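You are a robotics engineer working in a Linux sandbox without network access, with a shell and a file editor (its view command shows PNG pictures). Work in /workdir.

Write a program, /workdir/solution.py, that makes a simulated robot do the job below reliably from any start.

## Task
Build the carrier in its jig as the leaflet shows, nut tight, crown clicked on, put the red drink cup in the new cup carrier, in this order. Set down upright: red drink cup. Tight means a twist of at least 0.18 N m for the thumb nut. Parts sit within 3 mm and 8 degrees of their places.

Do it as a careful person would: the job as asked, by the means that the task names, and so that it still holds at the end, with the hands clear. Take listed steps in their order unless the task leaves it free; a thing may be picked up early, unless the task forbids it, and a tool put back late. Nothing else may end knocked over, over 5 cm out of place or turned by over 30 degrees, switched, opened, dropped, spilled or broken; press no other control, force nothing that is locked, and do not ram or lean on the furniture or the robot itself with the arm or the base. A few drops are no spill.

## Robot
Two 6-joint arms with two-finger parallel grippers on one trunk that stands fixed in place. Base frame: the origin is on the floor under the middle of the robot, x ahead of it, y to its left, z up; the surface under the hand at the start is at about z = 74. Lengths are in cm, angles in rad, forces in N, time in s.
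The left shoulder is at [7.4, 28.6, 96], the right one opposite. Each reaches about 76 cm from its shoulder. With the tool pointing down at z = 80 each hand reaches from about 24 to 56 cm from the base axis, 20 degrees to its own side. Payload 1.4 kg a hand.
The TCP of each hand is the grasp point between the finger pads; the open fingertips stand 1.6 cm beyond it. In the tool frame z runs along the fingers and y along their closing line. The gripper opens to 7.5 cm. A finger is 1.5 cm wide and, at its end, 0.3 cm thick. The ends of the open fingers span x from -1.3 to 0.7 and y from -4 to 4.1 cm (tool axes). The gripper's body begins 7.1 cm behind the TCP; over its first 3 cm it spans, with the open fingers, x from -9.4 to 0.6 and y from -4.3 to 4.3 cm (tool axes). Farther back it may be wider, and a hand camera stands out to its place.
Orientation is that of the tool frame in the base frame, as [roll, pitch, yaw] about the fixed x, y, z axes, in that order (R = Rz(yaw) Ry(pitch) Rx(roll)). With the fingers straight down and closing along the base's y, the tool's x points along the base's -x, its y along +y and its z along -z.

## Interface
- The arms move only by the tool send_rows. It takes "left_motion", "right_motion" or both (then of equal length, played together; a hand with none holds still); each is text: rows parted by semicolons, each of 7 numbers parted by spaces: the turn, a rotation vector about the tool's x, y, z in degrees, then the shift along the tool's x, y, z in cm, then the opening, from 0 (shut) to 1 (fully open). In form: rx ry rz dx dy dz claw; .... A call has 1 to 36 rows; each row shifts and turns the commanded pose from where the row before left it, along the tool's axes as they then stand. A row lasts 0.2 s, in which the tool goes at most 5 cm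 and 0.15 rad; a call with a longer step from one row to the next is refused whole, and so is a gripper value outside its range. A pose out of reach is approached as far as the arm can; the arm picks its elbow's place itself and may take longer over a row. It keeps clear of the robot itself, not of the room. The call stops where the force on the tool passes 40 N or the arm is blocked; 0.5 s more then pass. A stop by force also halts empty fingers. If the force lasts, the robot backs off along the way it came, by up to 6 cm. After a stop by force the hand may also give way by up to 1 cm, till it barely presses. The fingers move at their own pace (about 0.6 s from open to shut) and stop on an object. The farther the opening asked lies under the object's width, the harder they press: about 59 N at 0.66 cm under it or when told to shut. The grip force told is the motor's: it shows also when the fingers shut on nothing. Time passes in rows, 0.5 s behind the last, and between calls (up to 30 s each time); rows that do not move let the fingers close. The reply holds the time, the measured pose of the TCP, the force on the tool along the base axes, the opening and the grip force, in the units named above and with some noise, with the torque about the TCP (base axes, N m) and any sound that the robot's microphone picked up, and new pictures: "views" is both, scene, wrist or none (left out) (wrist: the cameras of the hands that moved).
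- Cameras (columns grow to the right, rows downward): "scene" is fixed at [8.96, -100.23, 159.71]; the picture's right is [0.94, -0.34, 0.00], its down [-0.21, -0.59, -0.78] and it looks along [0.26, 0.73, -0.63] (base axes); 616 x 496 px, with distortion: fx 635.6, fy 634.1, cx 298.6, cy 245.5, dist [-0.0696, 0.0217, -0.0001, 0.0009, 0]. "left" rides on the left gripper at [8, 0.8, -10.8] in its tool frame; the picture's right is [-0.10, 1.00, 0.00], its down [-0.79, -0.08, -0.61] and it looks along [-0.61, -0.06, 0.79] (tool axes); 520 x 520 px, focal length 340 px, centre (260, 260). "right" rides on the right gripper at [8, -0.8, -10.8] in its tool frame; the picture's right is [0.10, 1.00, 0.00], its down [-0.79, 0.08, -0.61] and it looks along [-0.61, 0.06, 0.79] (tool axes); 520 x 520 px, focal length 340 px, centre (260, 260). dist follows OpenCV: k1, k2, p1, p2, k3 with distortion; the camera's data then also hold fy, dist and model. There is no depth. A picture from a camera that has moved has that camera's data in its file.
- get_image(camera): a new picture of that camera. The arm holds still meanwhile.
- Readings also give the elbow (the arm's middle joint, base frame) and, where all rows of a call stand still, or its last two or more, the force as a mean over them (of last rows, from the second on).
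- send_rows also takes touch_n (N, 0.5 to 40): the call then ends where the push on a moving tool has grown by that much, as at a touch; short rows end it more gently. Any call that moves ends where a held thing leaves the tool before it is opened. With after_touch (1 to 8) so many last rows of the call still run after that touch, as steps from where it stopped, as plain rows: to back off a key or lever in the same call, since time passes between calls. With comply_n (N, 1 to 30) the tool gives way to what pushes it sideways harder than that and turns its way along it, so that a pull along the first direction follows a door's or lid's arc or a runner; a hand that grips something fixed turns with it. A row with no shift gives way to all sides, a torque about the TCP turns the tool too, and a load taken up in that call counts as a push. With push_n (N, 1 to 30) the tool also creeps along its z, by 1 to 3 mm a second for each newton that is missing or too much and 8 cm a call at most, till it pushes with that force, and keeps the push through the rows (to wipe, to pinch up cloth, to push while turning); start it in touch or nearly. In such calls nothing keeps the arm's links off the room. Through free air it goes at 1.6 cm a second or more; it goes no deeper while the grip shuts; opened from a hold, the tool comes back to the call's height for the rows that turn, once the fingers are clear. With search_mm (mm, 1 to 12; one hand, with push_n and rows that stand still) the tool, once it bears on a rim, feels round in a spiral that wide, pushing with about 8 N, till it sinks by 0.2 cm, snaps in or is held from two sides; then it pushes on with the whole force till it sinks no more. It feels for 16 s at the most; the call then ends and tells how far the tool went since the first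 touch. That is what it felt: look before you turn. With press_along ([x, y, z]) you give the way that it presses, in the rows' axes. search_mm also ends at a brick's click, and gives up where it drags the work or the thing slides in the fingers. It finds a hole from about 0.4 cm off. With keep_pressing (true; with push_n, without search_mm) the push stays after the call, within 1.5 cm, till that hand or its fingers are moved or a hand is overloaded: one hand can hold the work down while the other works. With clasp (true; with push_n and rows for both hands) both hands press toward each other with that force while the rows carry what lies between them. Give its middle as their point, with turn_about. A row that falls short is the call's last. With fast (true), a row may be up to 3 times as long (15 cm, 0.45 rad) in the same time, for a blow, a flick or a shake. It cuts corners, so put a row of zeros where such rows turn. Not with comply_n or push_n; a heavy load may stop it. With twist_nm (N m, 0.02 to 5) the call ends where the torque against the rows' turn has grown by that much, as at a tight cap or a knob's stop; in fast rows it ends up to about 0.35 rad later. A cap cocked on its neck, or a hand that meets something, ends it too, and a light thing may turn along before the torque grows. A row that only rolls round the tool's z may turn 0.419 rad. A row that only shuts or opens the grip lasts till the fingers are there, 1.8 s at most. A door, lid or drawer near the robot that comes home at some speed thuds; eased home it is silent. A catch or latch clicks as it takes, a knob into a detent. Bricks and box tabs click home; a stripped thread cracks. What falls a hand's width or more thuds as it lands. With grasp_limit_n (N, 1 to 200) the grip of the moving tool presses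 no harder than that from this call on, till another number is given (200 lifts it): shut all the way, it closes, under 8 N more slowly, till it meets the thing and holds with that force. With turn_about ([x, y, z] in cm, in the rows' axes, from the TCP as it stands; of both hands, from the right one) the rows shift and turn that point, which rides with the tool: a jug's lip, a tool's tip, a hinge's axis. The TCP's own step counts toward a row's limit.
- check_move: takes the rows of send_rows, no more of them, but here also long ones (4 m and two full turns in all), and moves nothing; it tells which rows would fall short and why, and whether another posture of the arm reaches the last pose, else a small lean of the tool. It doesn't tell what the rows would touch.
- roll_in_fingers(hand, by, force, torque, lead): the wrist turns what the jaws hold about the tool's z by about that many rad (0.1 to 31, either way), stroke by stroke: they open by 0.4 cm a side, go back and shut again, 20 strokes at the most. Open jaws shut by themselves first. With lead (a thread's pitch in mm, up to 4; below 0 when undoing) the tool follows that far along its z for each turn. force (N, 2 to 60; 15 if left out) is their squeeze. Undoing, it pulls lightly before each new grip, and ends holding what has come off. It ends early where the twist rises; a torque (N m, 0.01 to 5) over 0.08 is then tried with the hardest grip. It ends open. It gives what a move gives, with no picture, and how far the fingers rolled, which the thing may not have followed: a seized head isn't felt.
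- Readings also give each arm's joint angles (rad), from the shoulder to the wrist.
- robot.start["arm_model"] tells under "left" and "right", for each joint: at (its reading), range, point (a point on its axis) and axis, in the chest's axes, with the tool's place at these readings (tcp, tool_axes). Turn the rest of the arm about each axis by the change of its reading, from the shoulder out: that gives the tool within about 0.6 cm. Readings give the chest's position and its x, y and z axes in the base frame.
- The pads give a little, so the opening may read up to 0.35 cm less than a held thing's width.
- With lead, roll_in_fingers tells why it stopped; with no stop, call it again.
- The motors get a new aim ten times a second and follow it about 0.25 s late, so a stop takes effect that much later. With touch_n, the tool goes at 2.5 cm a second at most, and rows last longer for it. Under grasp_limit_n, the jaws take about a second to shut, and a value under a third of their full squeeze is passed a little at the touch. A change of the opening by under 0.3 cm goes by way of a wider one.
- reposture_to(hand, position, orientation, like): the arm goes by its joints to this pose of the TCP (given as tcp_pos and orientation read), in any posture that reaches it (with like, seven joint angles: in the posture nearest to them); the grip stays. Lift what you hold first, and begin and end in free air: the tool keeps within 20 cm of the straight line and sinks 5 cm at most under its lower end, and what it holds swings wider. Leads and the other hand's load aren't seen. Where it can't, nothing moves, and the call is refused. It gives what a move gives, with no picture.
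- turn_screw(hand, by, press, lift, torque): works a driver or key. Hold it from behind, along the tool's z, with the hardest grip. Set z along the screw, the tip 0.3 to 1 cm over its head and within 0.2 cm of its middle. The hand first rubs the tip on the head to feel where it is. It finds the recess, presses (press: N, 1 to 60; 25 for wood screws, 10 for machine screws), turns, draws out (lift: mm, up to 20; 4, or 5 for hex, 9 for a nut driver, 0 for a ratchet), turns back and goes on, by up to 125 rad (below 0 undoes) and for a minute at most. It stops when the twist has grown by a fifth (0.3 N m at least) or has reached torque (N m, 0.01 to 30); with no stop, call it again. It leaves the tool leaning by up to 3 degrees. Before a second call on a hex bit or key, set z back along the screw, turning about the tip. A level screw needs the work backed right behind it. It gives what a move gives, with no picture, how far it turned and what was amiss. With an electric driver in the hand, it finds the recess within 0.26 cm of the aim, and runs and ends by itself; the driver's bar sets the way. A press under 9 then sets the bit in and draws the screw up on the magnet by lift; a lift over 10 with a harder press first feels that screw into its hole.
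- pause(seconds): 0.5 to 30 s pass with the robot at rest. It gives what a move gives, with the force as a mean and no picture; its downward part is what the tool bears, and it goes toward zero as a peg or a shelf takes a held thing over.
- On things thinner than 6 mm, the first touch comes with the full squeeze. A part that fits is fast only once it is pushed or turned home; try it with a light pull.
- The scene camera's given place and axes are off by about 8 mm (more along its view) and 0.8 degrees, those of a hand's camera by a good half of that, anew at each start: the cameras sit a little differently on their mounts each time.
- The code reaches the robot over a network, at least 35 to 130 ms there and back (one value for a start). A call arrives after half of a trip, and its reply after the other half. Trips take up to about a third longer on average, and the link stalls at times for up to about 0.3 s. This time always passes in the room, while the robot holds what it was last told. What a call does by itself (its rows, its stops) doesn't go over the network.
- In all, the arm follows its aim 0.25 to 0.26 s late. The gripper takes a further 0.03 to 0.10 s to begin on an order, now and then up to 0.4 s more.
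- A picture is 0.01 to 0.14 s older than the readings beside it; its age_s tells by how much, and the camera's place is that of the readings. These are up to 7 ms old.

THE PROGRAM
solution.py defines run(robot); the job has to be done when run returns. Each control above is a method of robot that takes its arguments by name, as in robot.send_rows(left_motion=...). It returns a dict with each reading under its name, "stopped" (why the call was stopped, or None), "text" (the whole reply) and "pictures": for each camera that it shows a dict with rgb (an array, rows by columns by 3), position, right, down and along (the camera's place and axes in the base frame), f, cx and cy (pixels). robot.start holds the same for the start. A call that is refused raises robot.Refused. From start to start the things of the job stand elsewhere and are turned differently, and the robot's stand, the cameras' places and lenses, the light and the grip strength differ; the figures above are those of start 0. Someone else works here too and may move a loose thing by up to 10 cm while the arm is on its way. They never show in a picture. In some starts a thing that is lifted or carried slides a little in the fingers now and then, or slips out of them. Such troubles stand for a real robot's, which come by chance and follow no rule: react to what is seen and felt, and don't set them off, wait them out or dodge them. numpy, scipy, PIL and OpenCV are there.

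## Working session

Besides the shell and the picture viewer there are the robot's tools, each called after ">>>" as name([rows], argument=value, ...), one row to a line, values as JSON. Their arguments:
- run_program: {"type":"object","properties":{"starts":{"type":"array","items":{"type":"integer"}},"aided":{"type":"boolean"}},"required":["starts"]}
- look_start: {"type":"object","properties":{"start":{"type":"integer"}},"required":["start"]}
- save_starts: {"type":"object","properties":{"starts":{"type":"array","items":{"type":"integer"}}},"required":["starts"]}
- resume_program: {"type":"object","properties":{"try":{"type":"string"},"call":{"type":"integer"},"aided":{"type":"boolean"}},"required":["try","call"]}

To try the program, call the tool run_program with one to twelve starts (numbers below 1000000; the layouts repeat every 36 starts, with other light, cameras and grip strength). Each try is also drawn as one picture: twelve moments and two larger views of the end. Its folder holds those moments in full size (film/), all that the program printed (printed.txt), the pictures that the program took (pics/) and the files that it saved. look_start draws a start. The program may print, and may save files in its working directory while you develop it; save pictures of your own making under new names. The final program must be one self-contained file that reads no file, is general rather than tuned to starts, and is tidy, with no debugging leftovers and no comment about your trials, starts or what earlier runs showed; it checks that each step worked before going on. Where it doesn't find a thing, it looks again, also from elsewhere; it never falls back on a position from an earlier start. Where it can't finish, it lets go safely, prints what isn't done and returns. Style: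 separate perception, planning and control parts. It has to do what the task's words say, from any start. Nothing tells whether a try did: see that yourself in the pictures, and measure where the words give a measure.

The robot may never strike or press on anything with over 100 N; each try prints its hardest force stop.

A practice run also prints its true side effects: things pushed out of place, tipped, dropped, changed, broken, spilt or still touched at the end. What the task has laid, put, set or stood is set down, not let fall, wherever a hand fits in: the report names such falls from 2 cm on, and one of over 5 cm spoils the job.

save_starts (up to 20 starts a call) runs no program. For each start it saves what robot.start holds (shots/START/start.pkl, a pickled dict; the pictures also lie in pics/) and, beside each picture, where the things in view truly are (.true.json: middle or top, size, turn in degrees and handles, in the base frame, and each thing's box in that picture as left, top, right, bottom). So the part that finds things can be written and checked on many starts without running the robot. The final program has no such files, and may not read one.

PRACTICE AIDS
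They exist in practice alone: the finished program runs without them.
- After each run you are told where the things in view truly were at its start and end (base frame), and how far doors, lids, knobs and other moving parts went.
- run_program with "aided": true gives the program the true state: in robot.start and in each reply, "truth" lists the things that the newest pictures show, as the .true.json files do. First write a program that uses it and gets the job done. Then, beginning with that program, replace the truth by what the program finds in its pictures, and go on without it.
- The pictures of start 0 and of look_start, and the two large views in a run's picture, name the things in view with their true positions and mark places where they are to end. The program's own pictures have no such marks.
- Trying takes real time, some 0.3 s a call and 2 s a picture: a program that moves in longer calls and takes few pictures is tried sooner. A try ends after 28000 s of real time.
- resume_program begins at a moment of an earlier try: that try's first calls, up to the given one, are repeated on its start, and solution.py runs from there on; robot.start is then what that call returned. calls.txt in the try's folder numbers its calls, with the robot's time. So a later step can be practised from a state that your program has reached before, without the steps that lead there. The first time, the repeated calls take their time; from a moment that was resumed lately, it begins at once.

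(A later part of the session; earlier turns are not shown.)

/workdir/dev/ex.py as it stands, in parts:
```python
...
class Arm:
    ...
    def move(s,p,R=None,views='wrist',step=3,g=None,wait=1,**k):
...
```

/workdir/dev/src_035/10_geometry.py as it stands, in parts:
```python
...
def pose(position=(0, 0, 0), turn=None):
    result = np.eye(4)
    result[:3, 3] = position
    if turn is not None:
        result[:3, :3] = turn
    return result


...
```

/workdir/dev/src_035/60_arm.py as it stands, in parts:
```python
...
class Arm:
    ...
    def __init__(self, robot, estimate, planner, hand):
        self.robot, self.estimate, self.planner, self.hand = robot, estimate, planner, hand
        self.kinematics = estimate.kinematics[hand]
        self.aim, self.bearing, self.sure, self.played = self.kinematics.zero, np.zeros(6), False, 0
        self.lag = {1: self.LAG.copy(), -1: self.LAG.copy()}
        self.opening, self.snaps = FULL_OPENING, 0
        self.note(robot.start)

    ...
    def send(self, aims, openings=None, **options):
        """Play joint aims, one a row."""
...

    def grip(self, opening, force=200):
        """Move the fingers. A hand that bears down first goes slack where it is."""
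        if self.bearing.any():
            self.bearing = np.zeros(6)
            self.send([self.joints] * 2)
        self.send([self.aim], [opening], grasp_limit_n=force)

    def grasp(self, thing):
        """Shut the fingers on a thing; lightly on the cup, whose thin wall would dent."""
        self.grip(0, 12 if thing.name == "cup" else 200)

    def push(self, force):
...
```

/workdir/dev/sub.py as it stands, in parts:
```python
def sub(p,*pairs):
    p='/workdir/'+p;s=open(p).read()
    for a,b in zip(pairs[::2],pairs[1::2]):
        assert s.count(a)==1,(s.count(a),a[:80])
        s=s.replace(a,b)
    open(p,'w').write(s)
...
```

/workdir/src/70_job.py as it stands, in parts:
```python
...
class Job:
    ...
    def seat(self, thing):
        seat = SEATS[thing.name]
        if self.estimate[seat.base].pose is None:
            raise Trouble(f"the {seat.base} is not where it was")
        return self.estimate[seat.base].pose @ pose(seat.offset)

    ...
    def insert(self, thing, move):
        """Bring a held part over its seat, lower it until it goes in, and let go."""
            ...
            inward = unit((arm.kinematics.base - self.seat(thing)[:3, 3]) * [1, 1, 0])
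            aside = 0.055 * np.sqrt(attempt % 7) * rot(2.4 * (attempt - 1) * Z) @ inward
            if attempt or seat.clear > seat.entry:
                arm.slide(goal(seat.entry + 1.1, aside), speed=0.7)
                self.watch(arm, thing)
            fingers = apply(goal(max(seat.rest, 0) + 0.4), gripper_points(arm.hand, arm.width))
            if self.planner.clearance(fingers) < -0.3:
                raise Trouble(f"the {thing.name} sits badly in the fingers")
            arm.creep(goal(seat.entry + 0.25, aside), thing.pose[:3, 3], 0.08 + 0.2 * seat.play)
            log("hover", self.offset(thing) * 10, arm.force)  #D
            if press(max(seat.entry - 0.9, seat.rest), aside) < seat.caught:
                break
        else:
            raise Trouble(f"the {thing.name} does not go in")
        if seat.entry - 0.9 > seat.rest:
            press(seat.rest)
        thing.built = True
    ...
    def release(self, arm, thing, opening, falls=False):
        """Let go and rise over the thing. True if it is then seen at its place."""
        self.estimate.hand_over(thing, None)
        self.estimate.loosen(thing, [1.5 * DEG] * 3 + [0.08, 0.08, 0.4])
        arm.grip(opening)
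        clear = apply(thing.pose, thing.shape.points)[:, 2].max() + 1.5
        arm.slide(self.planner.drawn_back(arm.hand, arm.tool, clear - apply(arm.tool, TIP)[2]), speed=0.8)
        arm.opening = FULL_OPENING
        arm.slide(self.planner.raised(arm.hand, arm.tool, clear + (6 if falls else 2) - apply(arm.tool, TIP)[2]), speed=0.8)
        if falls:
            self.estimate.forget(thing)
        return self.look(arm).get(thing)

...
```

```bash
cd /workdir && python3 - <<'E'
import sys; sys.path.insert(0,'dev')
from sub import sub
sub('src/60_arm.py','''        self.lag = {1: self.LAG.copy(), -1: self.LAG.copy()}
''','''        self.lag = self.bare_lag = {1: self.LAG.copy(), -1: self.LAG.copy()}
''','''    def grip(self, opening, force=200):
        """Move the fingers. A hand that bears down first goes slack where it is."""
        if self.bearing.any():
            self.bearing = np.zeros(6)
            self.send([self.joints] * 2)
        self.send([self.aim], [opening], grasp_limit_n=force)

    def grasp(self, thing):
        """Shut the fingers on a thing; lightly on the cup, whose thin wall would dent."""
        self.grip(0, 12 if thing.name == "cup" else 200)
''','''    def relax(self):
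        """Go slack where the arm is, so that it does not spring when the fingers move."""
        self.bearing = np.zeros(6)
        self.send([self.joints] * 2)

    def grip(self, opening, force=200):
        if self.bearing.any():
            self.relax()
        self.send([self.aim], [opening], grasp_limit_n=force)

    def grasp(self, thing):
        """Shut the fingers on a thing; lightly on the cup, whose thin wall would dent."""
        self.bare_lag = {sign: lag.copy() for sign, lag in self.lag.items()}
        self.grip(0, 12 if thing.name == "cup" else 200)

    def let_go(self, thing, opening):
        """Open the fingers. The cup's weight, which bends the wrist, is first left to what it stands on."""
        if thing.name == "cup":
            self.relax()
            self.lag = self.bare_lag
        self.grip(opening)
''')
sub('src/70_job.py','''        arm.grip(opening)
        clear =''','''        arm.let_go(thing, opening)
        clear =''',
'''thing.pose[:3, 3], 0.08 + 0.2 * seat.play)''','''thing.pose[:3, 3], 0.08 + 0.2 * seat.play, 7 if thing.name == "cup" else 3)''')
E
cat src/10_geometry.py src/40_estimate.py
```

```text
import contextlib
import itertools
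import re
from dataclasses import dataclass

import cv2
import numpy as np
from scipy.spatial.transform import Rotation

# ======================================================================================
# Geometry (cm, rad; a pose is a 4 x 4 matrix)
# ======================================================================================

HANDS = ("left", "right")
X, Y, Z = np.eye(3)
DEG = np.pi / 180
DOWN = np.diag([-1.0, 1.0, -1.0])
DECK_FRONT, DECK_TOP, DECK_BOTTOM = 16.0, 85.1, 81.7


def skew(v):
    return np.array([[0, -v[2], v[1]], [v[2], 0, -v[0]], [-v[1], v[0], 0]])


def rot(v):
    """Rotation matrix of a rotation vector."""
    angle = np.sqrt(v[0] * v[0] + v[1] * v[1] + v[2] * v[2])
    if angle < 1e-12:
        return np.eye(3)
    k = skew(np.asarray(v) / angle)
    return np.eye(3) + np.sin(angle) * k + (1 - np.cos(angle)) * k @ k


def rotvec(matrix):
    return Rotation.from_matrix(matrix[..., :3, :3]).as_rotvec()


def pose(position=(0, 0, 0), turn=None):
    result = np.eye(4)
    result[:3, 3] = position
    if turn is not None:
        result[:3, :3] = turn
    return result


def inverse(t):
    return pose(-t[:3, :3].T @ t[:3, 3], t[:3, :3].T)


def apply(t, points):
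    """Points moved by a pose; by a stack of poses, a stack of them."""
    return np.asarray(points) @ np.swapaxes(t[..., :3, :3], -1, -2) + (t[:3, 3] if t.ndim == 2 else t[:, None, :3, 3])


def shifted(t, shift):
    result = t.copy()
    result[..., :3, 3] += shift
    return result


def spun(t, angle):
    """The pose turned about its own z."""
    return t @ pose(turn=rot(angle * Z))


def nudged(t, twist):
    """The pose turned about its own origin by twist[:3] and shifted by twist[3:]."""
    return pose(t[:3, 3] + twist[3:], rot(twist[:3]) @ t[:3, :3])


def twist_between(a, b):
    return np.r_[rotvec(b[:3, :3] @ a[:3, :3].T), b[:3, 3] - a[:3, 3]]


def unit(v):
    return v / np.maximum(np.linalg.norm(v, axis=-1, keepdims=True), 1e-9)


def grid(*axes):
    """All combinations of these coordinates, one a row."""
    return np.array(np.meshgrid(*axes), float).reshape(len(axes), -1).T


def disc(radius, step):
    """Points that fill a level circle round the origin."""
    line = np.linspace(-radius, radius, 2 * int(np.ceil(radius / step)) + 1)
    points = grid(line, line, 0)
    return points[np.linalg.norm(points, axis=1) < 1.001 * radius]


def heading(t):
    return np.arctan2(t[1, 0], t[0, 0])


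def lean(t):
    """Angle between a pose's z and the vertical."""
    return np.arccos(np.clip(t[2, 2], -1, 1))


def wrap(angle, period=2 * np.pi):
    return (angle + period / 2) % period - period / 2


def gap(a, b):
    """Level distance between two poses."""
    return np.hypot(*(a[:2, 3] - b[:2, 3]))


def pointing(yaw, pitch=0.0):
    """Tool axes: fingers down, swung toward the heading yaw by pitch."""
    return rot(yaw * Z) @ rot(-pitch * Y) @ DOWN


def behind_deck(eyes, rays, margin):
    """Whether the robot's own deck is in the way of rays that go down from these points."""
    return (eyes[..., 0] - DECK_FRONT - margin) * rays[..., 2] > (eyes[..., 2] - DECK_TOP).clip(0) * rays[..., 0]


class Kinematics:
    """One arm: a turntable, three parallel hinges, then the wrist's yaw and roll."""

    JOINTS = [0, 1, 3, 4, 5, 6]
    SQUARE = np.array([0, 0, np.pi / 2, np.pi / 2, np.pi / 2, 0])
    BALLS = np.array([(9.4, 0, -10.8, 1.3), (0, 0, 0, 3.6), (-7.7, 3.8, -6.6, 3.3), (-7.7, -3.8, -6.6, 3.3),
                      (-2.2, 2.5, -5, 4.8), (-2.2, -2.5, -5, 4.8)])

    def __init__(self, start, hand):
        model, chest = start["arm_model"][hand], np.array(start["chest position"])
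        self.zero = np.array(model["at"])[self.JOINTS]
        self.low, self.high = np.array(model["range"])[self.JOINTS].T
        self.points = np.array(model["point"])[self.JOINTS] + chest
        self.axes = unit(np.array(model["axis"])[self.JOINTS])
        self.twists = [np.vstack([np.c_[skew(axis), np.cross(point, axis)], np.zeros(4)])
                       for axis, point in zip(self.axes, self.points)]
        axes = Rotation.from_matrix(np.array(model["tool_axes"]).T).as_matrix()
        self.tool = pose(model["tcp"] + chest, axes)
        tool, axes, points = self.chain(self.SQUARE)
        self.base = points[0] * [1, 1, 0]
        self.signs = np.sign([axes[0, 2], 1, 1, 1, axes[4, 0], axes[5, 2]])
        wrist = np.array([points[5, 0], points[5, 1], points[4, 2]])
        self.wrist = apply(inverse(tool), wrist)
        plane = lambda v: v[0] + 1j * v[2]
        self.shoulder = plane(points[1] - self.base)
        self.upper, self.fore = plane(points[2] - points[1]), plane(points[3] - points[2])
        self.neck = plane(wrist - points[3])

    def links(self, q):
        """How each link is moved, from the turntable out, at one set of joint angles or a stack of them."""
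        moves = [np.eye(4)]
        for twist, angle in zip(self.twists, np.moveaxis(q - self.zero, -1, 0)[..., None, None]):
            moves.append(moves[-1] @ (np.eye(4) + np.sin(angle) * twist + (1 - np.cos(angle)) * (twist @ twist)))
        return moves[1:]

    def forward(self, q):
        return self.links(q)[-1] @ self.tool

    def chain(self, q):
        """The tool's pose, and the direction and a point of each joint's axis."""
        moves = self.links(q)
        return (moves[-1] @ self.tool, np.array([move[:3, :3] @ axis for move, axis in zip(moves, self.axes)]),
                np.array([apply(move, point) for move, point in zip(moves, self.points)]))

    def jacobian(self, q, point=None):
        """Turn and shift (of the TCP, or of a point that rides with it) per joint angle."""
        tool, axes, points = self.chain(q)
        point = tool[:3, 3] if point is None else point
        return np.vstack([axes.T, np.cross(axes, point - points).T])

    def solve(self, poses):
        """Joint angles for one pose or a stack of them; nan where it is too far."""
        turn = poses[..., :3, :3]
        wrist = poses[..., :3, 3] + turn @ self.wrist - self.base
        swing = np.arctan2(wrist[..., 1], wrist[..., 0])
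        cos, sin = np.cos(swing)[..., None], np.sin(swing)[..., None]
        turn = turn @ DOWN
        ahead, across = cos * turn[..., 0, :] + sin * turn[..., 1, :], cos * turn[..., 1, :] - sin * turn[..., 0, :]
        pitch = np.arctan2(ahead[..., 2], turn[..., 2, 2])
        yaw = -np.arcsin(np.clip(across[..., 2], -1, 1))
        roll = np.arctan2(across[..., 0], across[..., 1])
        span = np.hypot(wrist[..., 0], wrist[..., 1]) + 1j * wrist[..., 2]
        span = span - self.shoulder - self.neck * np.exp(-1j * pitch)
        a, b = abs(self.upper), abs(self.fore)
        with np.errstate(invalid="ignore"):
            bend = np.arccos((abs(span) ** 2 - a * a - b * b) / (2 * a * b))
            elbow = bend + np.angle(self.fore / self.upper)
            shoulder = -np.angle(span / (self.upper + self.fore * np.exp(-1j * elbow)))
        angles = np.stack([swing, shoulder, elbow, pitch - shoulder - elbow, yaw, roll], -1)
        return self.SQUARE + angles * self.signs

    def room(self, q):
        """Angle left to the nearest joint limit; a stretched elbow counts as a limit."""
        low = np.maximum(self.low, [-1.7, -1.0, 0.36, -9, 0.6, -9])
        high = np.minimum(self.high, [1.7, 9, 2.7, 9, 2.54, 9])
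        return np.nan_to_num(np.minimum(q - low, high - q).min(-1), nan=-1.0)

    def body_gap(self, tools):
        """How far the gripper stays from the robot's own deck and this arm's pedestal."""
        balls = apply(tools, self.BALLS[:, :3])
        deck = np.hypot((balls[..., 0] - DECK_FRONT).clip(0), balls[..., 2] - balls[..., 2].clip(DECK_BOTTOM, DECK_TOP))
        pedestal = np.linalg.norm((balls - self.base)[..., :2], axis=-1) - 5.7 + np.maximum(balls[..., 2] - 103, 0)
        return (np.minimum(deck, pedestal) - self.BALLS[:, 3]).min(-1)


# ======================================================================================
# Perception: one Kalman filter for the arms' errors and the places of all things
# ======================================================================================

@dataclass(eq=False)
class Thing:
    """pose is in the base frame, or in the tool frame while a hand holds the thing."""
    name: str
    shape: Shape
    slots: slice
    pose: np.ndarray = None
    holder: str = None
    sightings: int = 0
    misses: int = 0
    built: bool = False
    fell: bool = False
    last: np.ndarray = None

    @property
    def kind(self):
        return self.name.rstrip(" 12")

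    @property
    def toppled(self):
        return bool(self.shape.waist) and lean(self.pose) > 25 * DEG


class Estimate:
    """The joints read a little wrong: by an offset, by their play, and by an error that wanders."""

    OFFSET, PLAY, WANDER, BASE, MOUNT = slice(0, 6), slice(6, 12), slice(12, 18), slice(18, 21), slice(21, 27)
    WANDER_SIZE = 0.13 * DEG
    ARM_SPREAD = np.r_[np.array([1.2, 1.5, 2, 2.5, 2.5, 2.5]) * DEG, [0.08 * DEG] * 6, [WANDER_SIZE] * 6,
                       1.2, 1.2, 0.8, [0.4 * DEG] * 3, 0.4, 0.3, 0.5]
    NAMES = ("jig", "sole", "shell", "ballast", "crown", "cup", "magnet 1", "magnet 2", "washer", "nut",
             "sole board", "crown board")

    def __init__(self, start):
        size = len(self.ARM_SPREAD)
        self.kinematics = {hand: Kinematics(start, hand) for hand in HANDS}
        self.slots = {hand: np.arange(size) + i * size for i, hand in enumerate(HANDS)}
        self.errors = {hand: np.zeros(size) for hand in HANDS}
        self.joints = {hand: self.kinematics[hand].zero for hand in HANDS}
        self.side = {hand: np.zeros(6) for hand in HANDS}
        self.things = {}
        for i, name in enumerate(self.NAMES):
            first = 2 * size + 6 * i
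            self.things[name] = Thing(name, SHAPES[name.rstrip(" 12")], slice(first, first + 6))
        self.covariance = np.diag(np.r_[self.ARM_SPREAD, self.ARM_SPREAD, np.ones(6 * len(self.NAMES))] ** 2)
        for hand in HANDS:
            self.errors[hand][self.PLAY] = -np.array([0.1, 0.05, 0.05, 0.05, 0.1, 0.1]) * DEG

    def __getitem__(self, name):
        return self.things[name]

    def known(self):
        return [thing for thing in self.things.values() if thing.pose is not None]

    def load(self, hand):
        return next((thing for thing in self.known() if thing.holder == hand), None)

    # ---- the arms

    def moved(self, hand, joints):
        travel = joints - self.joints[hand]
        self.joints[hand] = joints
        self.side[hand] = np.clip(self.side[hand] + travel / (0.12 * DEG), -1, 1)
        kept = np.exp(-(abs(travel) + 0.3 * abs(travel).max()) / (8 * DEG) - 0.01)
        slots = self.slots[hand][self.WANDER]
        self.errors[hand][self.WANDER] *= kept
        self.covariance[slots] *= kept[:, None]
        self.covariance[:, slots] *= kept
        self.covariance[slots, slots] += (1 - kept ** 2) * self.WANDER_SIZE ** 2
        slots = self.slots[hand][self.OFFSET]
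        self.covariance[slots, slots] += abs(travel).mean() * (0.1 * DEG) ** 2

    def joint_error(self, hand):
        errors = self.errors[hand]
        return errors[self.OFFSET] + errors[self.PLAY] * self.side[hand] + errors[self.WANDER]

    def tool(self, hand, joints=None):
        """Where the tool truly is at these readings (left out: the newest)."""
        joints = self.joints[hand] if joints is None else joints
        return shifted(self.kinematics[hand].forward(joints + self.joint_error(hand)), self.errors[hand][self.BASE])

    def readings(self, hand, tools):
        """What the joints read when the tool truly has this pose (or these poses)."""
        return self.kinematics[hand].solve(shifted(tools, -self.errors[hand][self.BASE])) - self.joint_error(hand)

    def mount(self, hand):
        return nudged(camera_mount(hand), self.errors[hand][self.MOUNT])

    def camera(self, hand):
        return self.tool(hand) @ self.mount(hand)

    def place(self, thing):
        return self.tool(thing.holder) @ thing.pose if thing.holder else thing.pose

    # ---- how the filter's errors turn and shift a point

    def tool_rows(self, hand, point):
        rows, slots = np.zeros((6, len(self.covariance))), self.slots[hand]
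        joints = self.kinematics[hand].jacobian(self.joints[hand] + self.joint_error(hand),
                                                point - self.errors[hand][self.BASE])
        rows[:, slots[self.OFFSET]] = rows[:, slots[self.WANDER]] = joints
        rows[:, slots[self.PLAY]] = joints * self.side[hand]
        rows[3:, slots[self.BASE]] = np.eye(3)
        return rows

    def camera_rows(self, hand, point):
        rows, turn = self.tool_rows(hand, point), self.tool(hand)[:3, :3]
        lever = skew(point - self.camera(hand)[:3, 3])
        rows[:, self.slots[hand][self.MOUNT]] = np.block([[turn, np.zeros((3, 3))], [-lever @ turn, turn]])
        return rows

    def thing_rows(self, thing):
        if thing.holder:
            rows = self.tool_rows(thing.holder, self.place(thing)[:3, 3])
            rows[:, thing.slots] = np.kron(np.eye(2), self.tool(thing.holder)[:3, :3])
        else:
            rows = np.zeros((6, len(self.covariance)))
            rows[:, thing.slots] = np.eye(6)
        return rows

    def doubt(self, rows):
        return rows @ self.covariance @ rows.T

    # ---- updates

    def correct(self, change):
        self.covariance = (self.covariance + self.covariance.T) / 2
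        for hand in HANDS:
            self.errors[hand] += change[self.slots[hand]]
        for thing in self.known():
            thing.pose = nudged(thing.pose, change[thing.slots])

    def absorb(self, rows, root, fit):
        gain = np.linalg.solve(root, rows @ self.covariance).T
        self.covariance -= gain @ (np.eye(6) - fit.spread) @ gain.T
        self.correct(gain @ fit.steps)

    def impose(self, rows, change, spread, wary=True):
        """Take in that rows @ errors = change, give or take spread, unless that is far-fetched."""
        total = self.doubt(rows) + np.diag(np.square(spread))
        if wary and change @ np.linalg.solve(total, change) > 16 + 2 * len(change):
            return False
        gain = np.linalg.solve(total, rows @ self.covariance).T
        self.covariance -= gain @ total @ gain.T
        self.correct(gain @ change)
        return True

    def set(self, thing, place, spread):
        """Begin anew with a thing."""
        thing.pose, thing.holder, thing.sightings, thing.misses = place, None, 0, 0
        self.covariance[thing.slots] = self.covariance[:, thing.slots] = 0
        self.loosen(thing, spread)

    def forget(self, thing):
        thing.last, thing.fell = self.place(thing), thing.fell or thing.holder is not None
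        thing.pose, thing.holder, thing.built = None, None, False

    def loosen(self, thing, spread):
        self.covariance[thing.slots, thing.slots] += np.diag(np.square(spread))

    def jostle(self, sideways, turn, tilt=0.0):
        """What is built may have shifted, turned and tilted in the jig, all as one."""
        ways = np.zeros((len(self.covariance), 6))
        for thing in self.known():
            if thing.built:
                ways[thing.slots] = np.eye(6)
                ways[thing.slots][3:, :3] = -skew((thing.pose - self["sole"].pose)[:3, 3])
        ways *= [tilt, tilt, turn, sideways, sideways, 5 * tilt]
        self.covariance += ways @ ways.T

    def relative_rows(self, thing, base):
        lever = np.eye(6)
        lever[3:, :3] = -skew(self.place(thing)[:3, 3] - base.pose[:3, 3])
        return self.thing_rows(thing) - lever @ self.thing_rows(base)

    def hand_over(self, thing, holder):
        """From now on the thing rides with that hand, or with None stays where it is."""
        place, rows = self.place(thing), self.thing_rows(thing)
        if holder:
            tool = self.tool(holder)
            rows = np.kron(np.eye(2), tool[:3, :3].T) @ (rows - self.tool_rows(holder, place[:3, 3]))
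            place = inverse(tool) @ place
        change = np.eye(len(self.covariance))
        change[thing.slots] = rows
        self.covariance = change @ self.covariance @ change.T
        thing.pose, thing.holder = place, holder
```

```bash
cd /workdir && cat src/45_sight.py
```

```text
# ======================================================================================
# Perception: following known things and finding the others
# ======================================================================================

class Sight:
    """Reads pictures into the estimate."""

    SUPPORT = {"sole": 0.6, "crown": 0.55, "cup": 0.55, "nut": 0.55, "jig": 0.58, "sole board": 0.8, "crown board": 0.8}

    def __init__(self, estimate):
        self.estimate, self.shown = estimate, []

    def read(self, picture, empty=False):
        """Follow all known things. Tells for each whether it is at its place; None if it is out of view."""
        if empty:
            self.calibrate(picture)
        picture.mask_gripper(self.estimate.mount(picture.hand))
        picture.mask_deck(self.estimate.camera(picture.hand))
        self.align(picture)
        seen = {thing: self.follow(picture, thing) for thing in self.estimate.known()}
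        self.shown = [thing for thing, there in seen.items() if there]
        for thing, there in seen.items():
            if there is not None:
                thing.misses = 0 if there else thing.misses + 1
        return seen

    def edges(self, picture, thing, place, solids=None):
        estimate = self.estimate
        camera = estimate.camera(picture.hand)
        eye = apply(inverse(place), camera[:3, 3])
        contours = [contour for solid in solids or thing.shape.solids for contour in solid.contours(eye)]
        blockers, ray = [(thing.shape, place)], unit(camera[:3, 3] - place[:3, 3])
        for other in estimate.known():
            where = estimate.place(other)
            apart = np.linalg.norm(np.cross(where[:3, 3] - place[:3, 3], ray))
            if other is not thing and not other.shape.flat and \
                    apart < 1.4 * (thing.shape.radius + other.shape.radius) + other.shape.height:
                blockers.append((other.shape, where))
        return Edges(picture, camera, contours, place, blockers)

    def in_view(self, picture, thing):
        place = self.estimate.place(thing)
        local = apply(inverse(self.estimate.camera(picture.hand)), place[:3, 3])
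        return (abs(local[:2]).max() < 0.8 * local[2] + 1.5 * thing.shape.radius and np.linalg.norm(local) < 62
                and self.edges(picture, thing, place).share > 0.2)

    def floor(self, picture, point, radius):
        """The covariance of what one fit gets wrong however many edges it has."""
        sight = point - self.estimate.camera(picture.hand)[:3, 3]
        pixel = np.linalg.norm(sight) / picture.focal
        floor = np.diag([(0.6 * pixel / radius) ** 2] * 3 + [(0.2 * pixel) ** 2] * 3)
        floor[3:, 3:] += np.outer(sight, sight) * (0.2 * pixel / radius) ** 2
        return floor

    def calibrate(self, picture):
        """Find from the empty fingers' contours how the camera sits on its hand."""
        estimate, hand, contours = self.estimate, picture.hand, []
        for finger in finger_contours(hand, picture.width):
            middle = finger[[1, 2, 5]].mean(0)
            for a, b, count in zip(finger, finger[1:], (12, 10, 2, 4, 8, 8)):
                points = a + (np.arange(count)[:, None] + 0.5) / count * (b - a)
                out = (a + b) / 2 - middle if count < 5 else np.sign(middle[1]) * (1 if a[0] > 0 else -1) * Y
                contours.append((points, np.tile(b - a, (count, 1)), np.tile(out, (count, 1)), "dark", 1.0))
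        tool, camera = estimate.tool(hand), estimate.camera(hand)
        rows = estimate.tool_rows(hand, tool[:3, 3]) - estimate.camera_rows(hand, tool[:3, 3])
        root = np.linalg.cholesky(estimate.doubt(rows) + self.floor(picture, tool[:3, 3], 4.0))
        fit = fit_edges(lambda twist: Edges(picture, camera, contours, nudged(tool, twist), masked=False), root)
        if fit and fit.support > 0.6 and fit.surprise < 30:
            estimate.absorb(rows, root, fit)

    def align(self, picture):
        """Set the camera roughly right on all large things at once, so that none is mistaken alone."""
        estimate = self.estimate
        things = [thing for thing in estimate.known() if thing.shape.radius > 4 and not thing.holder
                  and not thing.misses and self.in_view(picture, thing)]
        if len(things) < 2:
            return
        origin = things[0].pose[:3, 3]
        rows = estimate.thing_rows(things[0]) - estimate.camera_rows(picture.hand, origin)
        if not things[0].shape.period:
            rows[2] = estimate.thing_rows(estimate["jig"])[2] - estimate.camera_rows(picture.hand, origin)[2]

        def edges_at(twist):
            move = nudged(pose(origin), twist) @ pose(-origin)
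            first, *others = [self.edges(picture, thing, move @ thing.pose) for thing in things]
            return first.join(others, origin + twist[3:])

        fit = fit_edges(edges_at, np.linalg.cholesky(2 * estimate.doubt(rows) + self.floor(picture, origin, 5.0)))
        if fit and fit.support > 0.5:
            estimate.impose(rows, fit.twist, [0.4 * DEG] * 3 + [0.12] * 3, wary=False)

    def match(self, picture, thing):
        estimate = self.estimate
        place = estimate.place(thing)
        rows = estimate.thing_rows(thing) - estimate.camera_rows(picture.hand, place[:3, 3])
        root = np.linalg.cholesky(estimate.doubt(rows) + self.floor(picture, place[:3, 3], thing.shape.radius))
        return rows, root, fit_edges(lambda twist: self.edges(picture, thing, nudged(place, twist)), root)

    def convincing(self, thing, fit, allowance=0.0):
        return fit is not None and fit.support > self.SUPPORT.get(thing.name, 0.65) - allowance and fit.surprise < 28

    def follow(self, picture, thing):
        """Whether a thing is at its place, or None. Too little shows of the covered sole, which goes with the shell."""
        if thing.name == "cup" and thing.holder == picture.hand:
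            return self.follow_drink(picture, thing)
        if (thing.name == "sole" and self.estimate["shell"].built) or not self.in_view(picture, thing):
            return None
        rows, root, fit = self.match(picture, thing)
        if thing.name == "sole" and not (thing.built or thing.holder) and fit and self.orient(picture, thing, fit):
            rows, root, fit = self.match(picture, thing)
        if fit is None or fit.share < 0.2:
            return None
        if not self.convincing(thing, fit) and fit.share > 0.45:
            before = self.estimate.covariance.copy()
            self.estimate.loosen(thing, [1.5 * DEG] * 3 + [0.2] * 3)
            rows, root, wider = self.match(picture, thing)
            if self.convincing(thing, wider) and wider.support > min(fit.support + 0.1, 0.8):
                fit = wider
            else:
                self.estimate.covariance = before
        if self.convincing(thing, fit, 0.1 if thing.holder else 0.0):
            self.estimate.absorb(rows, root, fit)
            thing.sightings += 1
            if not (thing.built or thing.holder or thing.shape.flat):
                self.rest(thing)
            return True
        place = self.estimate.place(thing)
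        near = np.linalg.norm((place - self.estimate.camera(picture.hand))[:3, 3]) < 30 + 6 * thing.shape.radius
        return False if fit.share > 0.45 and near and (thing.holder or not self.grazes(picture, place)) else None

    def follow_drink(self, picture, cup):
        """Of the clear cup in a hand only the level round of its drink shows well; its size tells how far off it is."""
        estimate, place, camera = self.estimate, self.estimate.place(cup), self.estimate.camera(picture.hand)
        middle, eye = apply(place, DRINK_LEVEL * Z), camera[:3, 3]
        points = [picture.on_level(camera, pixel, middle[2]) for pixel in picture.border(cup.shape.colour)]
        if len(points) < 200 or any(point is None for point in points):
            return False
        points = np.array(points)[:, :2]
        centre = np.linalg.lstsq(np.c_[2 * points, np.ones(len(points))], (points ** 2).sum(1), rcond=None)[0][:2]
        radii = np.linalg.norm(points - centre, axis=1)
        seen = eye + (np.r_[centre, middle[2]] - eye) * DRINK_RADIUS / radii.mean()
        rows = np.c_[-skew(middle - place[:3, 3]), np.eye(3)] @ estimate.thing_rows(cup)
        rows -= estimate.camera_rows(picture.hand, middle)[3:]
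        return bool(radii.std() < 0.07 * radii.mean() and estimate.impose(rows, seen - middle, [0.08, 0.08, 0.17]))

    def grazes(self, picture, place):
        """Whether the camera is so low that a thing at this place would show against the room."""
        return unit((self.estimate.camera(picture.hand) - place)[:3, 3])[2] < 0.33

    def orient(self, picture, thing, fit):
        """A round thing's narrow key is easily mistaken, so try it at all headings. True if another is better."""
        place, keys = nudged(thing.pose, fit.twist), [s for s in thing.shape.solids if not s.outline.radius]
        turns, scores = np.arange(0, 360, 2) * DEG, []
        for turn in turns:
            edges = self.edges(picture, thing, place @ pose(turn=rot(turn * Z)), keys)
            offsets, clear = edges.measure(2.5) if len(edges.points) else (0, np.zeros(0))
            scores.append(edges.weights @ (clear * np.exp(-(offsets / 1.8) ** 2) - 0.3))
        best = int(np.argmax(scores))
        log("    orient", round(turns[best] / DEG), scores[best], scores[0])  #D
        if scores[best] < max(scores[-1], *scores[:2]) + 1.5:
            return False
        self.estimate.loosen(thing, [0, 0, 2 * DEG, 0.1, 0.1, 0])
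        thing.pose = thing.pose @ pose(turn=rot(turns[best] * Z + fit.twist[2] * Z))
        return True

    def rest(self, thing):
        """A loose thing that seems to rest flat on the table or a board is taken to do so."""
        estimate, shape, levels = self.estimate, thing.shape, [TABLE]
        for other in estimate.known():
            point = apply(inverse(other.pose), thing.pose[:3, 3]) * [1, 1, 0]
            if other.built and gap(other.pose, thing.pose) < other.shape.radius + shape.radius:
                return
            if other.shape.flat and other.shape.solids[0].depth(point + 0.6 * Z) > -0.3:
                top = TABLE + other.shape.height
                levels = [top, top + {"washer": 0.8, "magnet": -0.8}.get(thing.kind, 0)]
        rows, axis = estimate.thing_rows(thing), thing.pose[:3, 2]
        if shape.waist and abs(axis[2]) < 0.5:
            tilts, slant, foot = np.cross(axis, Z)[None], -axis[2:], thing.pose[2, 3] - shape.radius
        else:
            tilts, slant = np.eye(3)[:2], np.cross(axis, Z)[:2] * np.sign(axis[2])
            foot = thing.pose[2, 3] - shape.height * (axis[2] < 0)
        doubt, misses = np.sqrt(estimate.doubt(rows)[5, 5]), np.array(levels) - foot
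        miss, *others = sorted(set(misses), key=abs)
        plain = doubt < 0.25 and abs(miss) < 0.15 + 2 * doubt and all(abs(other) > 0.3 + 3 * doubt for other in others)
        if plain and np.linalg.norm(slant) < 4 * DEG + 0.1 / shape.radius:
            estimate.impose(np.vstack([tilts @ rows[:3], rows[5]]), np.r_[slant, miss],
                            [0.3 * DEG] * len(slant) + [0.03], wary=False)

    # ---- finding

    def spots(self, picture, thing):
        """Places where the thing may show."""
        camera, shape, spots = self.estimate.camera(picture.hand), thing.shape, []
        if thing.last is not None and shape.radius > 3 and not shape.flat and self.over_jig(thing.last):
            spots = [pose((*thing.last[:2, 3], z), rot(heading(thing.last) * Z))
                     for z in seat_height(thing.name) + np.arange(0.3, 5.0, 1.0) if z < thing.last[2, 3] + 1]
        if not shape.colour:
            return spots + self.scan(picture, thing)
        ranked, middle = [], shape.height * (0.6 if thing.name == "cup" else 0.3)
        for pixel, area in picture.blobs(shape.colour):
            ends = [picture.on_level(camera, pixel, TABLE + middle + z) for z in (7.0, 0.7)]
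            if ends[0] is None or np.linalg.norm(ends[1] - camera[:3, 3]) > 52 + shape.radius or area <= 25:
                continue
            for point in self.landings(thing, np.linspace(*ends, 43) - middle * Z):
                size = np.sqrt(area / np.pi) * apply(inverse(camera), point)[2] / picture.focal / shape.radius
                if (0.35 if shape.radius > 3 else 0.5) < size < 1.9:
                    ranked.append((abs(np.log(size)), *point))
        return spots + [pose(point) for _, *point in sorted(ranked)[:5]]

    def over_jig(self, place):
        jig = self.estimate["jig"]
        return jig.pose is not None and gap(place, jig.pose) < jig.shape.radius + 2

    def landings(self, thing, line):
        """The points of a falling line at which a small stray part would rest on what is built, else its end."""
        inside = np.zeros(len(line), bool)
        if thing.last is not None and thing.shape.radius < 3:
            for other in self.estimate.known():
                for solid in other.shape.solids if other.built else ():
                    inside |= solid.depth(apply(inverse(other.pose), line)) > 0
        return line[1:][inside[1:] & ~inside[:-1]][:3] if inside.any() else line[-1:]

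    def sweep(self, picture, thing, trials):
        """Slide the thing's edges from each place by all its shifts. The few poses that agree best with the picture."""
        camera, found, spots = self.estimate.camera(picture.hand), [], []
        for place, shifts in trials:
            if np.linalg.norm((place - camera)[:3, 3]) < 54 and picture.shows(picture.project(camera, place[:3, 3] + shifts[::7])).any():
                eye = apply(inverse(place), camera[:3, 3])
                contours = [contour for solid in thing.shape.solids for contour in solid.contours(eye)]
                edges = Edges(picture, camera, contours, place, masked=False)
                if edges.share > 0.4:
                    score = edges.scan(shifts, 48) * edges.share ** 0.5
                    found.append((score.max(), shifted(place, shifts[score.argmax()])))
        for score, spot in sorted(found, key=lambda entry: -entry[0]):
            if score > 0.25 and len(spots) < 4 and all(gap(spot, other) > 1.5 for other in spots) and \
                    not self.taken(thing, spot) and not self.covers(picture, thing, spot):
                spots.append(spot)
        return spots

    def scan(self, picture, thing):
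        """Search all of the table that the picture shows."""
        shape = thing.shape
        step, tile, z = (0.6, 12.0, TABLE) if shape.flat else (0.35, 7.0, TABLE + 0.8)
        line = np.arange(-tile / 2, tile / 2, step)
        shifts = grid(line, line, 0)
        return self.sweep(picture, thing, [(pose(point, rot(turn * Z)), shifts) for turn in shape.turns(0.9) for point
                                           in grid(np.arange(22, 76, tile), np.arange(-60, 64, tile), z)])

    def leanings(self, picture, thing):
        """Search round the work for a thing that leans on it: its low side outward, and both sides borne."""
        jig, shape, trials = self.estimate["jig"], thing.shape, []
        rims = np.vstack([apply(other.pose, other.shape.points) for other in self.estimate.known() if other.built] + [[jig.pose[:3, 3]]])
        radii = np.arange(0, 20, 0.1)
        reach = np.hypot(*(rims - jig.pose[:3, 3])[:, :2].T)
        profile = np.where(reach > radii[:, None], rims[:, 2] - TABLE, 0).max(1).clip(jig.shape.height * (radii < 8))
        foot = disc(shape.radius, 0.5)
        for tilt in np.arange(12, 61, 6) * DEG:
            under = foot @ rot(tilt * Y).T
            shifts = grid(np.arange(0, 12, 0.3), np.arange(-0.7, 0.8, 0.35), 0)
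            rises = np.interp(np.linalg.norm((shifts[:, None] + under)[..., :2], axis=2), radii, profile) - under[:, 2]
            shifts[:, 2] = rises.max(1)
            shifts = shifts[abs(rises[:, foot[:, 0] > 0].max(1) - rises[:, foot[:, 0] < 0].max(1)) < 1.4]
            for side, turn in itertools.product(np.arange(0, 360, 10) * DEG, shape.turns(1.5)) if len(shifts) else ():
                frame, middle = pose(jig.pose[:3, 3], rot(side * Z)), np.median(shifts, axis=0)
                trials.append((frame @ pose(middle, rot(tilt * Y) @ rot(turn * Z)), (shifts - middle) @ frame[:3, :3].T))
        return self.sweep(picture, thing, trials)

    def astride(self, thing, place):
        """Whether a thing at this place reaches over the edge of a board or of anything else, so that it may tilt."""
        for other in self.estimate.known():
            if other is not thing and not other.holder:
                solid, points = other.shape.solids[0], apply(inverse(other.pose) @ place, thing.shape.points)
                depths = solid.depth(points * [1, 1, 0] + (solid.bottom + solid.top) / 2 * Z)
                if depths.min() < 0 < depths.max():
                    return True
        return False

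    def guesses(self, thing, spot):
        """Poses in which a thing may rest at a spot, each with its spread."""
        (x, y, z), turn, shape = spot[:3, 3], heading(spot), thing.shape
        tilt, rise = {"cup": (1, 0.4), "crown": (6, 0.6), "washer": (2, 0.7)}.get(thing.kind, (2, 0.6))
        if lean(spot) > 5 * DEG:
            return [(spot, np.array([5 * DEG, 5 * DEG, 10 * DEG if shape.period else 1e-3, 0.3, 0.3, 0.8]))]
        if thing.last is not None and thing.name in ("sole", "ballast", "shell") and self.astride(thing, spot):
            tilt = 5
        if shape.flat:
            z, tilt, rise = TABLE, 0.1, 0.03
        elif z < TABLE + 1:
            z += {"cup": -0.6, "washer": 0.9}.get(thing.kind, 0)
        else:
            tilt = 7
        sideways = 0.2 * shape.radius if shape.colour else 0.4 if z < TABLE + 1 else 0.8
        spread = np.array([tilt * DEG, tilt * DEG, 8 * DEG if shape.period else 1e-3, sideways, sideways, rise])
        headings = {"sole": np.arange(-180, 180, 45) * DEG, "jig": np.array([0, -25, 25]) * DEG}.get(thing.kind, [turn])
        found = [(pose((x, y, z), rot(angle * Z)), spread) for angle in headings]
        if shape.waist:
            if not shape.reversible:
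                found.append((pose((x, y, z + shape.height), rot(np.pi * X)), spread))
            for angle in np.arange(0, 180 if shape.reversible else 360, 45) * DEG:
                lying = pose((x, y, z + shape.radius), rot(angle * Z) @ rot(np.pi / 2 * Y))
                found.append((lying @ pose(-shape.waist * Z), spread + [0, 0, 14 * DEG, 0, 0, 0]))
        return found

    def overlap(self, picture, thing, place):
        """How well a thing's silhouette and the patch of its colour cover each other."""
        camera, drawn = self.estimate.camera(picture.hand), np.zeros_like(picture.free)
        for solid in thing.shape.solids:
            rims = picture.project(camera, apply(place, np.vstack([solid.rim(z)[0] for z in (solid.bottom, solid.top)])))
            cv2.fillConvexPoly(drawn, cv2.convexHull(np.round(rims).astype(np.int32)), 1)
        near = cv2.dilate(drawn, np.ones((1 + int(0.8 * np.sqrt(drawn.sum())),) * 2, np.uint8)) & picture.free
        coloured, drawn = picture.tone(thing.shape.colour)[near > 0] > 0.4, drawn[near > 0] > 0
        return (coloured & drawn).sum() / max((coloured | drawn).sum(), 1)

    def covers(self, picture, thing, place):
        """Whether a thing at this place would hide a small coloured part that the picture shows."""
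        local = inverse(place)
        eye = apply(local, self.estimate.camera(picture.hand)[:3, 3])
        for other in self.shown:
            if other is not thing and other.built and other.shape.colour and other.shape.radius < 3:
                points = apply(local @ other.pose, other.shape.points)
                if np.any([solid.hides(points, eye) for solid in thing.shape.solids], axis=0).mean() > 0.9:
                    return True
        return False

    def candidates(self, picture, thing, spots):
        """The convincing fits at these spots, best first: (merit, pose, the guess, its spread)."""
        estimate, hand, found = self.estimate, picture.hand, []
        for place, spread in [guess for spot in spots for guess in self.guesses(thing, spot)]:
            if self.taken(thing, place) or self.grazes(picture, place):
                continue
            sight, slide = place[:3, 3] - estimate.camera(hand)[:3, 3], np.eye(6)
            slide[3:, 3:] = np.outer(sight / min(sight[2], -0.3 * np.linalg.norm(sight)), Z)
            doubt = estimate.doubt(estimate.camera_rows(hand, place[:3, 3])) + np.diag(spread ** 2)
            doubt = slide @ doubt @ slide.T + np.diag(spread ** 2 * [0, 0, 0, 1, 1, 0])
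            fit = fit_edges(lambda twist: self.edges(picture, thing, nudged(place, twist)), np.linalg.cholesky(doubt))
            if not self.convincing(thing, fit) or fit.share <= 0.45:
                continue
            fitted, merit = nudged(place, fit.twist), fit.merit
            if thing.shape.waist:
                faint_collar = 0.06 * (fitted[2, 2] < -0.8)
                merit += self.overlap(picture, thing, fitted) - 0.2 * fit.share + faint_collar
            if not self.taken(thing, fitted) and not self.covers(picture, thing, fitted):
                found.append((merit, fitted, place, spread))
        return sorted(found, key=lambda candidate: -candidate[0])

    def adopt(self, picture, thing, fitted, place, spread):
        """Begin anew with a thing at a fitted pose. False if it does not hold up."""
        estimate, resting = self.estimate, [0, 1, 5]
        estimate.set(thing, fitted, [0.5, 0.5, 0.5, 8, 8, 8])
        rows = estimate.thing_rows(thing) - estimate.camera_rows(picture.hand, fitted[:3, 3])
        estimate.impose(rows, np.zeros(6), [0.1 / thing.shape.radius ** 0.5] * 3 + [0.3, 0.3, 0.3 + 0.5 / thing.shape.radius])
        estimate.impose(estimate.thing_rows(thing)[resting], twist_between(thing.pose, place)[resting], spread[resting])
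        if not self.follow(picture, thing):
            thing.pose = None
        return thing.pose is not None

    def find(self, picture, thing):
        """Look for a thing all over the picture. A large one that has left the fingers may lean on the work."""
        found = self.candidates(picture, thing, self.spots(picture, thing))
        if thing.fell and thing.name in ("ballast", "shell", "crown") and not (found and found[0][0] > 0.95):
            found += [entry for entry in self.candidates(picture, thing, self.leanings(picture, thing)) if entry[0] > 0.76]
        return bool(found) and self.adopt(picture, thing, *max(found, key=lambda candidate: candidate[0])[1:])

    def review(self, picture, thing):
        """From nearby, check which way up a part is that may topple."""
        waist, foot = apply(thing.pose, thing.shape.waist * Z), apply(thing.pose, thing.shape.points)[:, 2].min()
        found = self.candidates(picture, thing, [pose((*waist[:2], foot))])
        likeness = [fitted[:3, 2] @ thing.pose[:3, 2] for _, fitted, *_ in found]
        alike = [merit for (merit, *_), like in zip(found, likeness) if (abs(like) if thing.shape.reversible else like) > 0.9]
        log("    review", [(round(c[0], 2), round(like, 1)) for c, like in zip(found, likeness)][:4])  #D
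        if found and found[0][0] > max(alike, default=0) + 0.03:
            self.adopt(picture, thing, *found[0][1:])

    def taken(self, thing, place):
        """Whether a place is off the table or holds another thing. A stray part may lie on what is built."""
        jig = self.estimate["jig"]
        edge = 14 if jig.pose is None or thing is jig else jig.pose[0, 3] - APRON + 0.7 * thing.shape.radius - 3
        if not (edge < place[0, 3] < 78 and abs(place[1, 3]) < 68):
            return True
        stray = thing.last is not None and (thing.shape.radius < 3 or place[2, 3] > seat_height(thing.name) - 0.6)
        for other in self.estimate.known():
            beneath = other.built and stray and other.shape is not thing.shape
            if other is not thing and not other.holder and not beneath and other.shape.flat == thing.shape.flat and \
                    gap(place, other.pose) < 0.75 * (other.shape.radius + thing.shape.radius) + 0.3:
                return True
        return False
```

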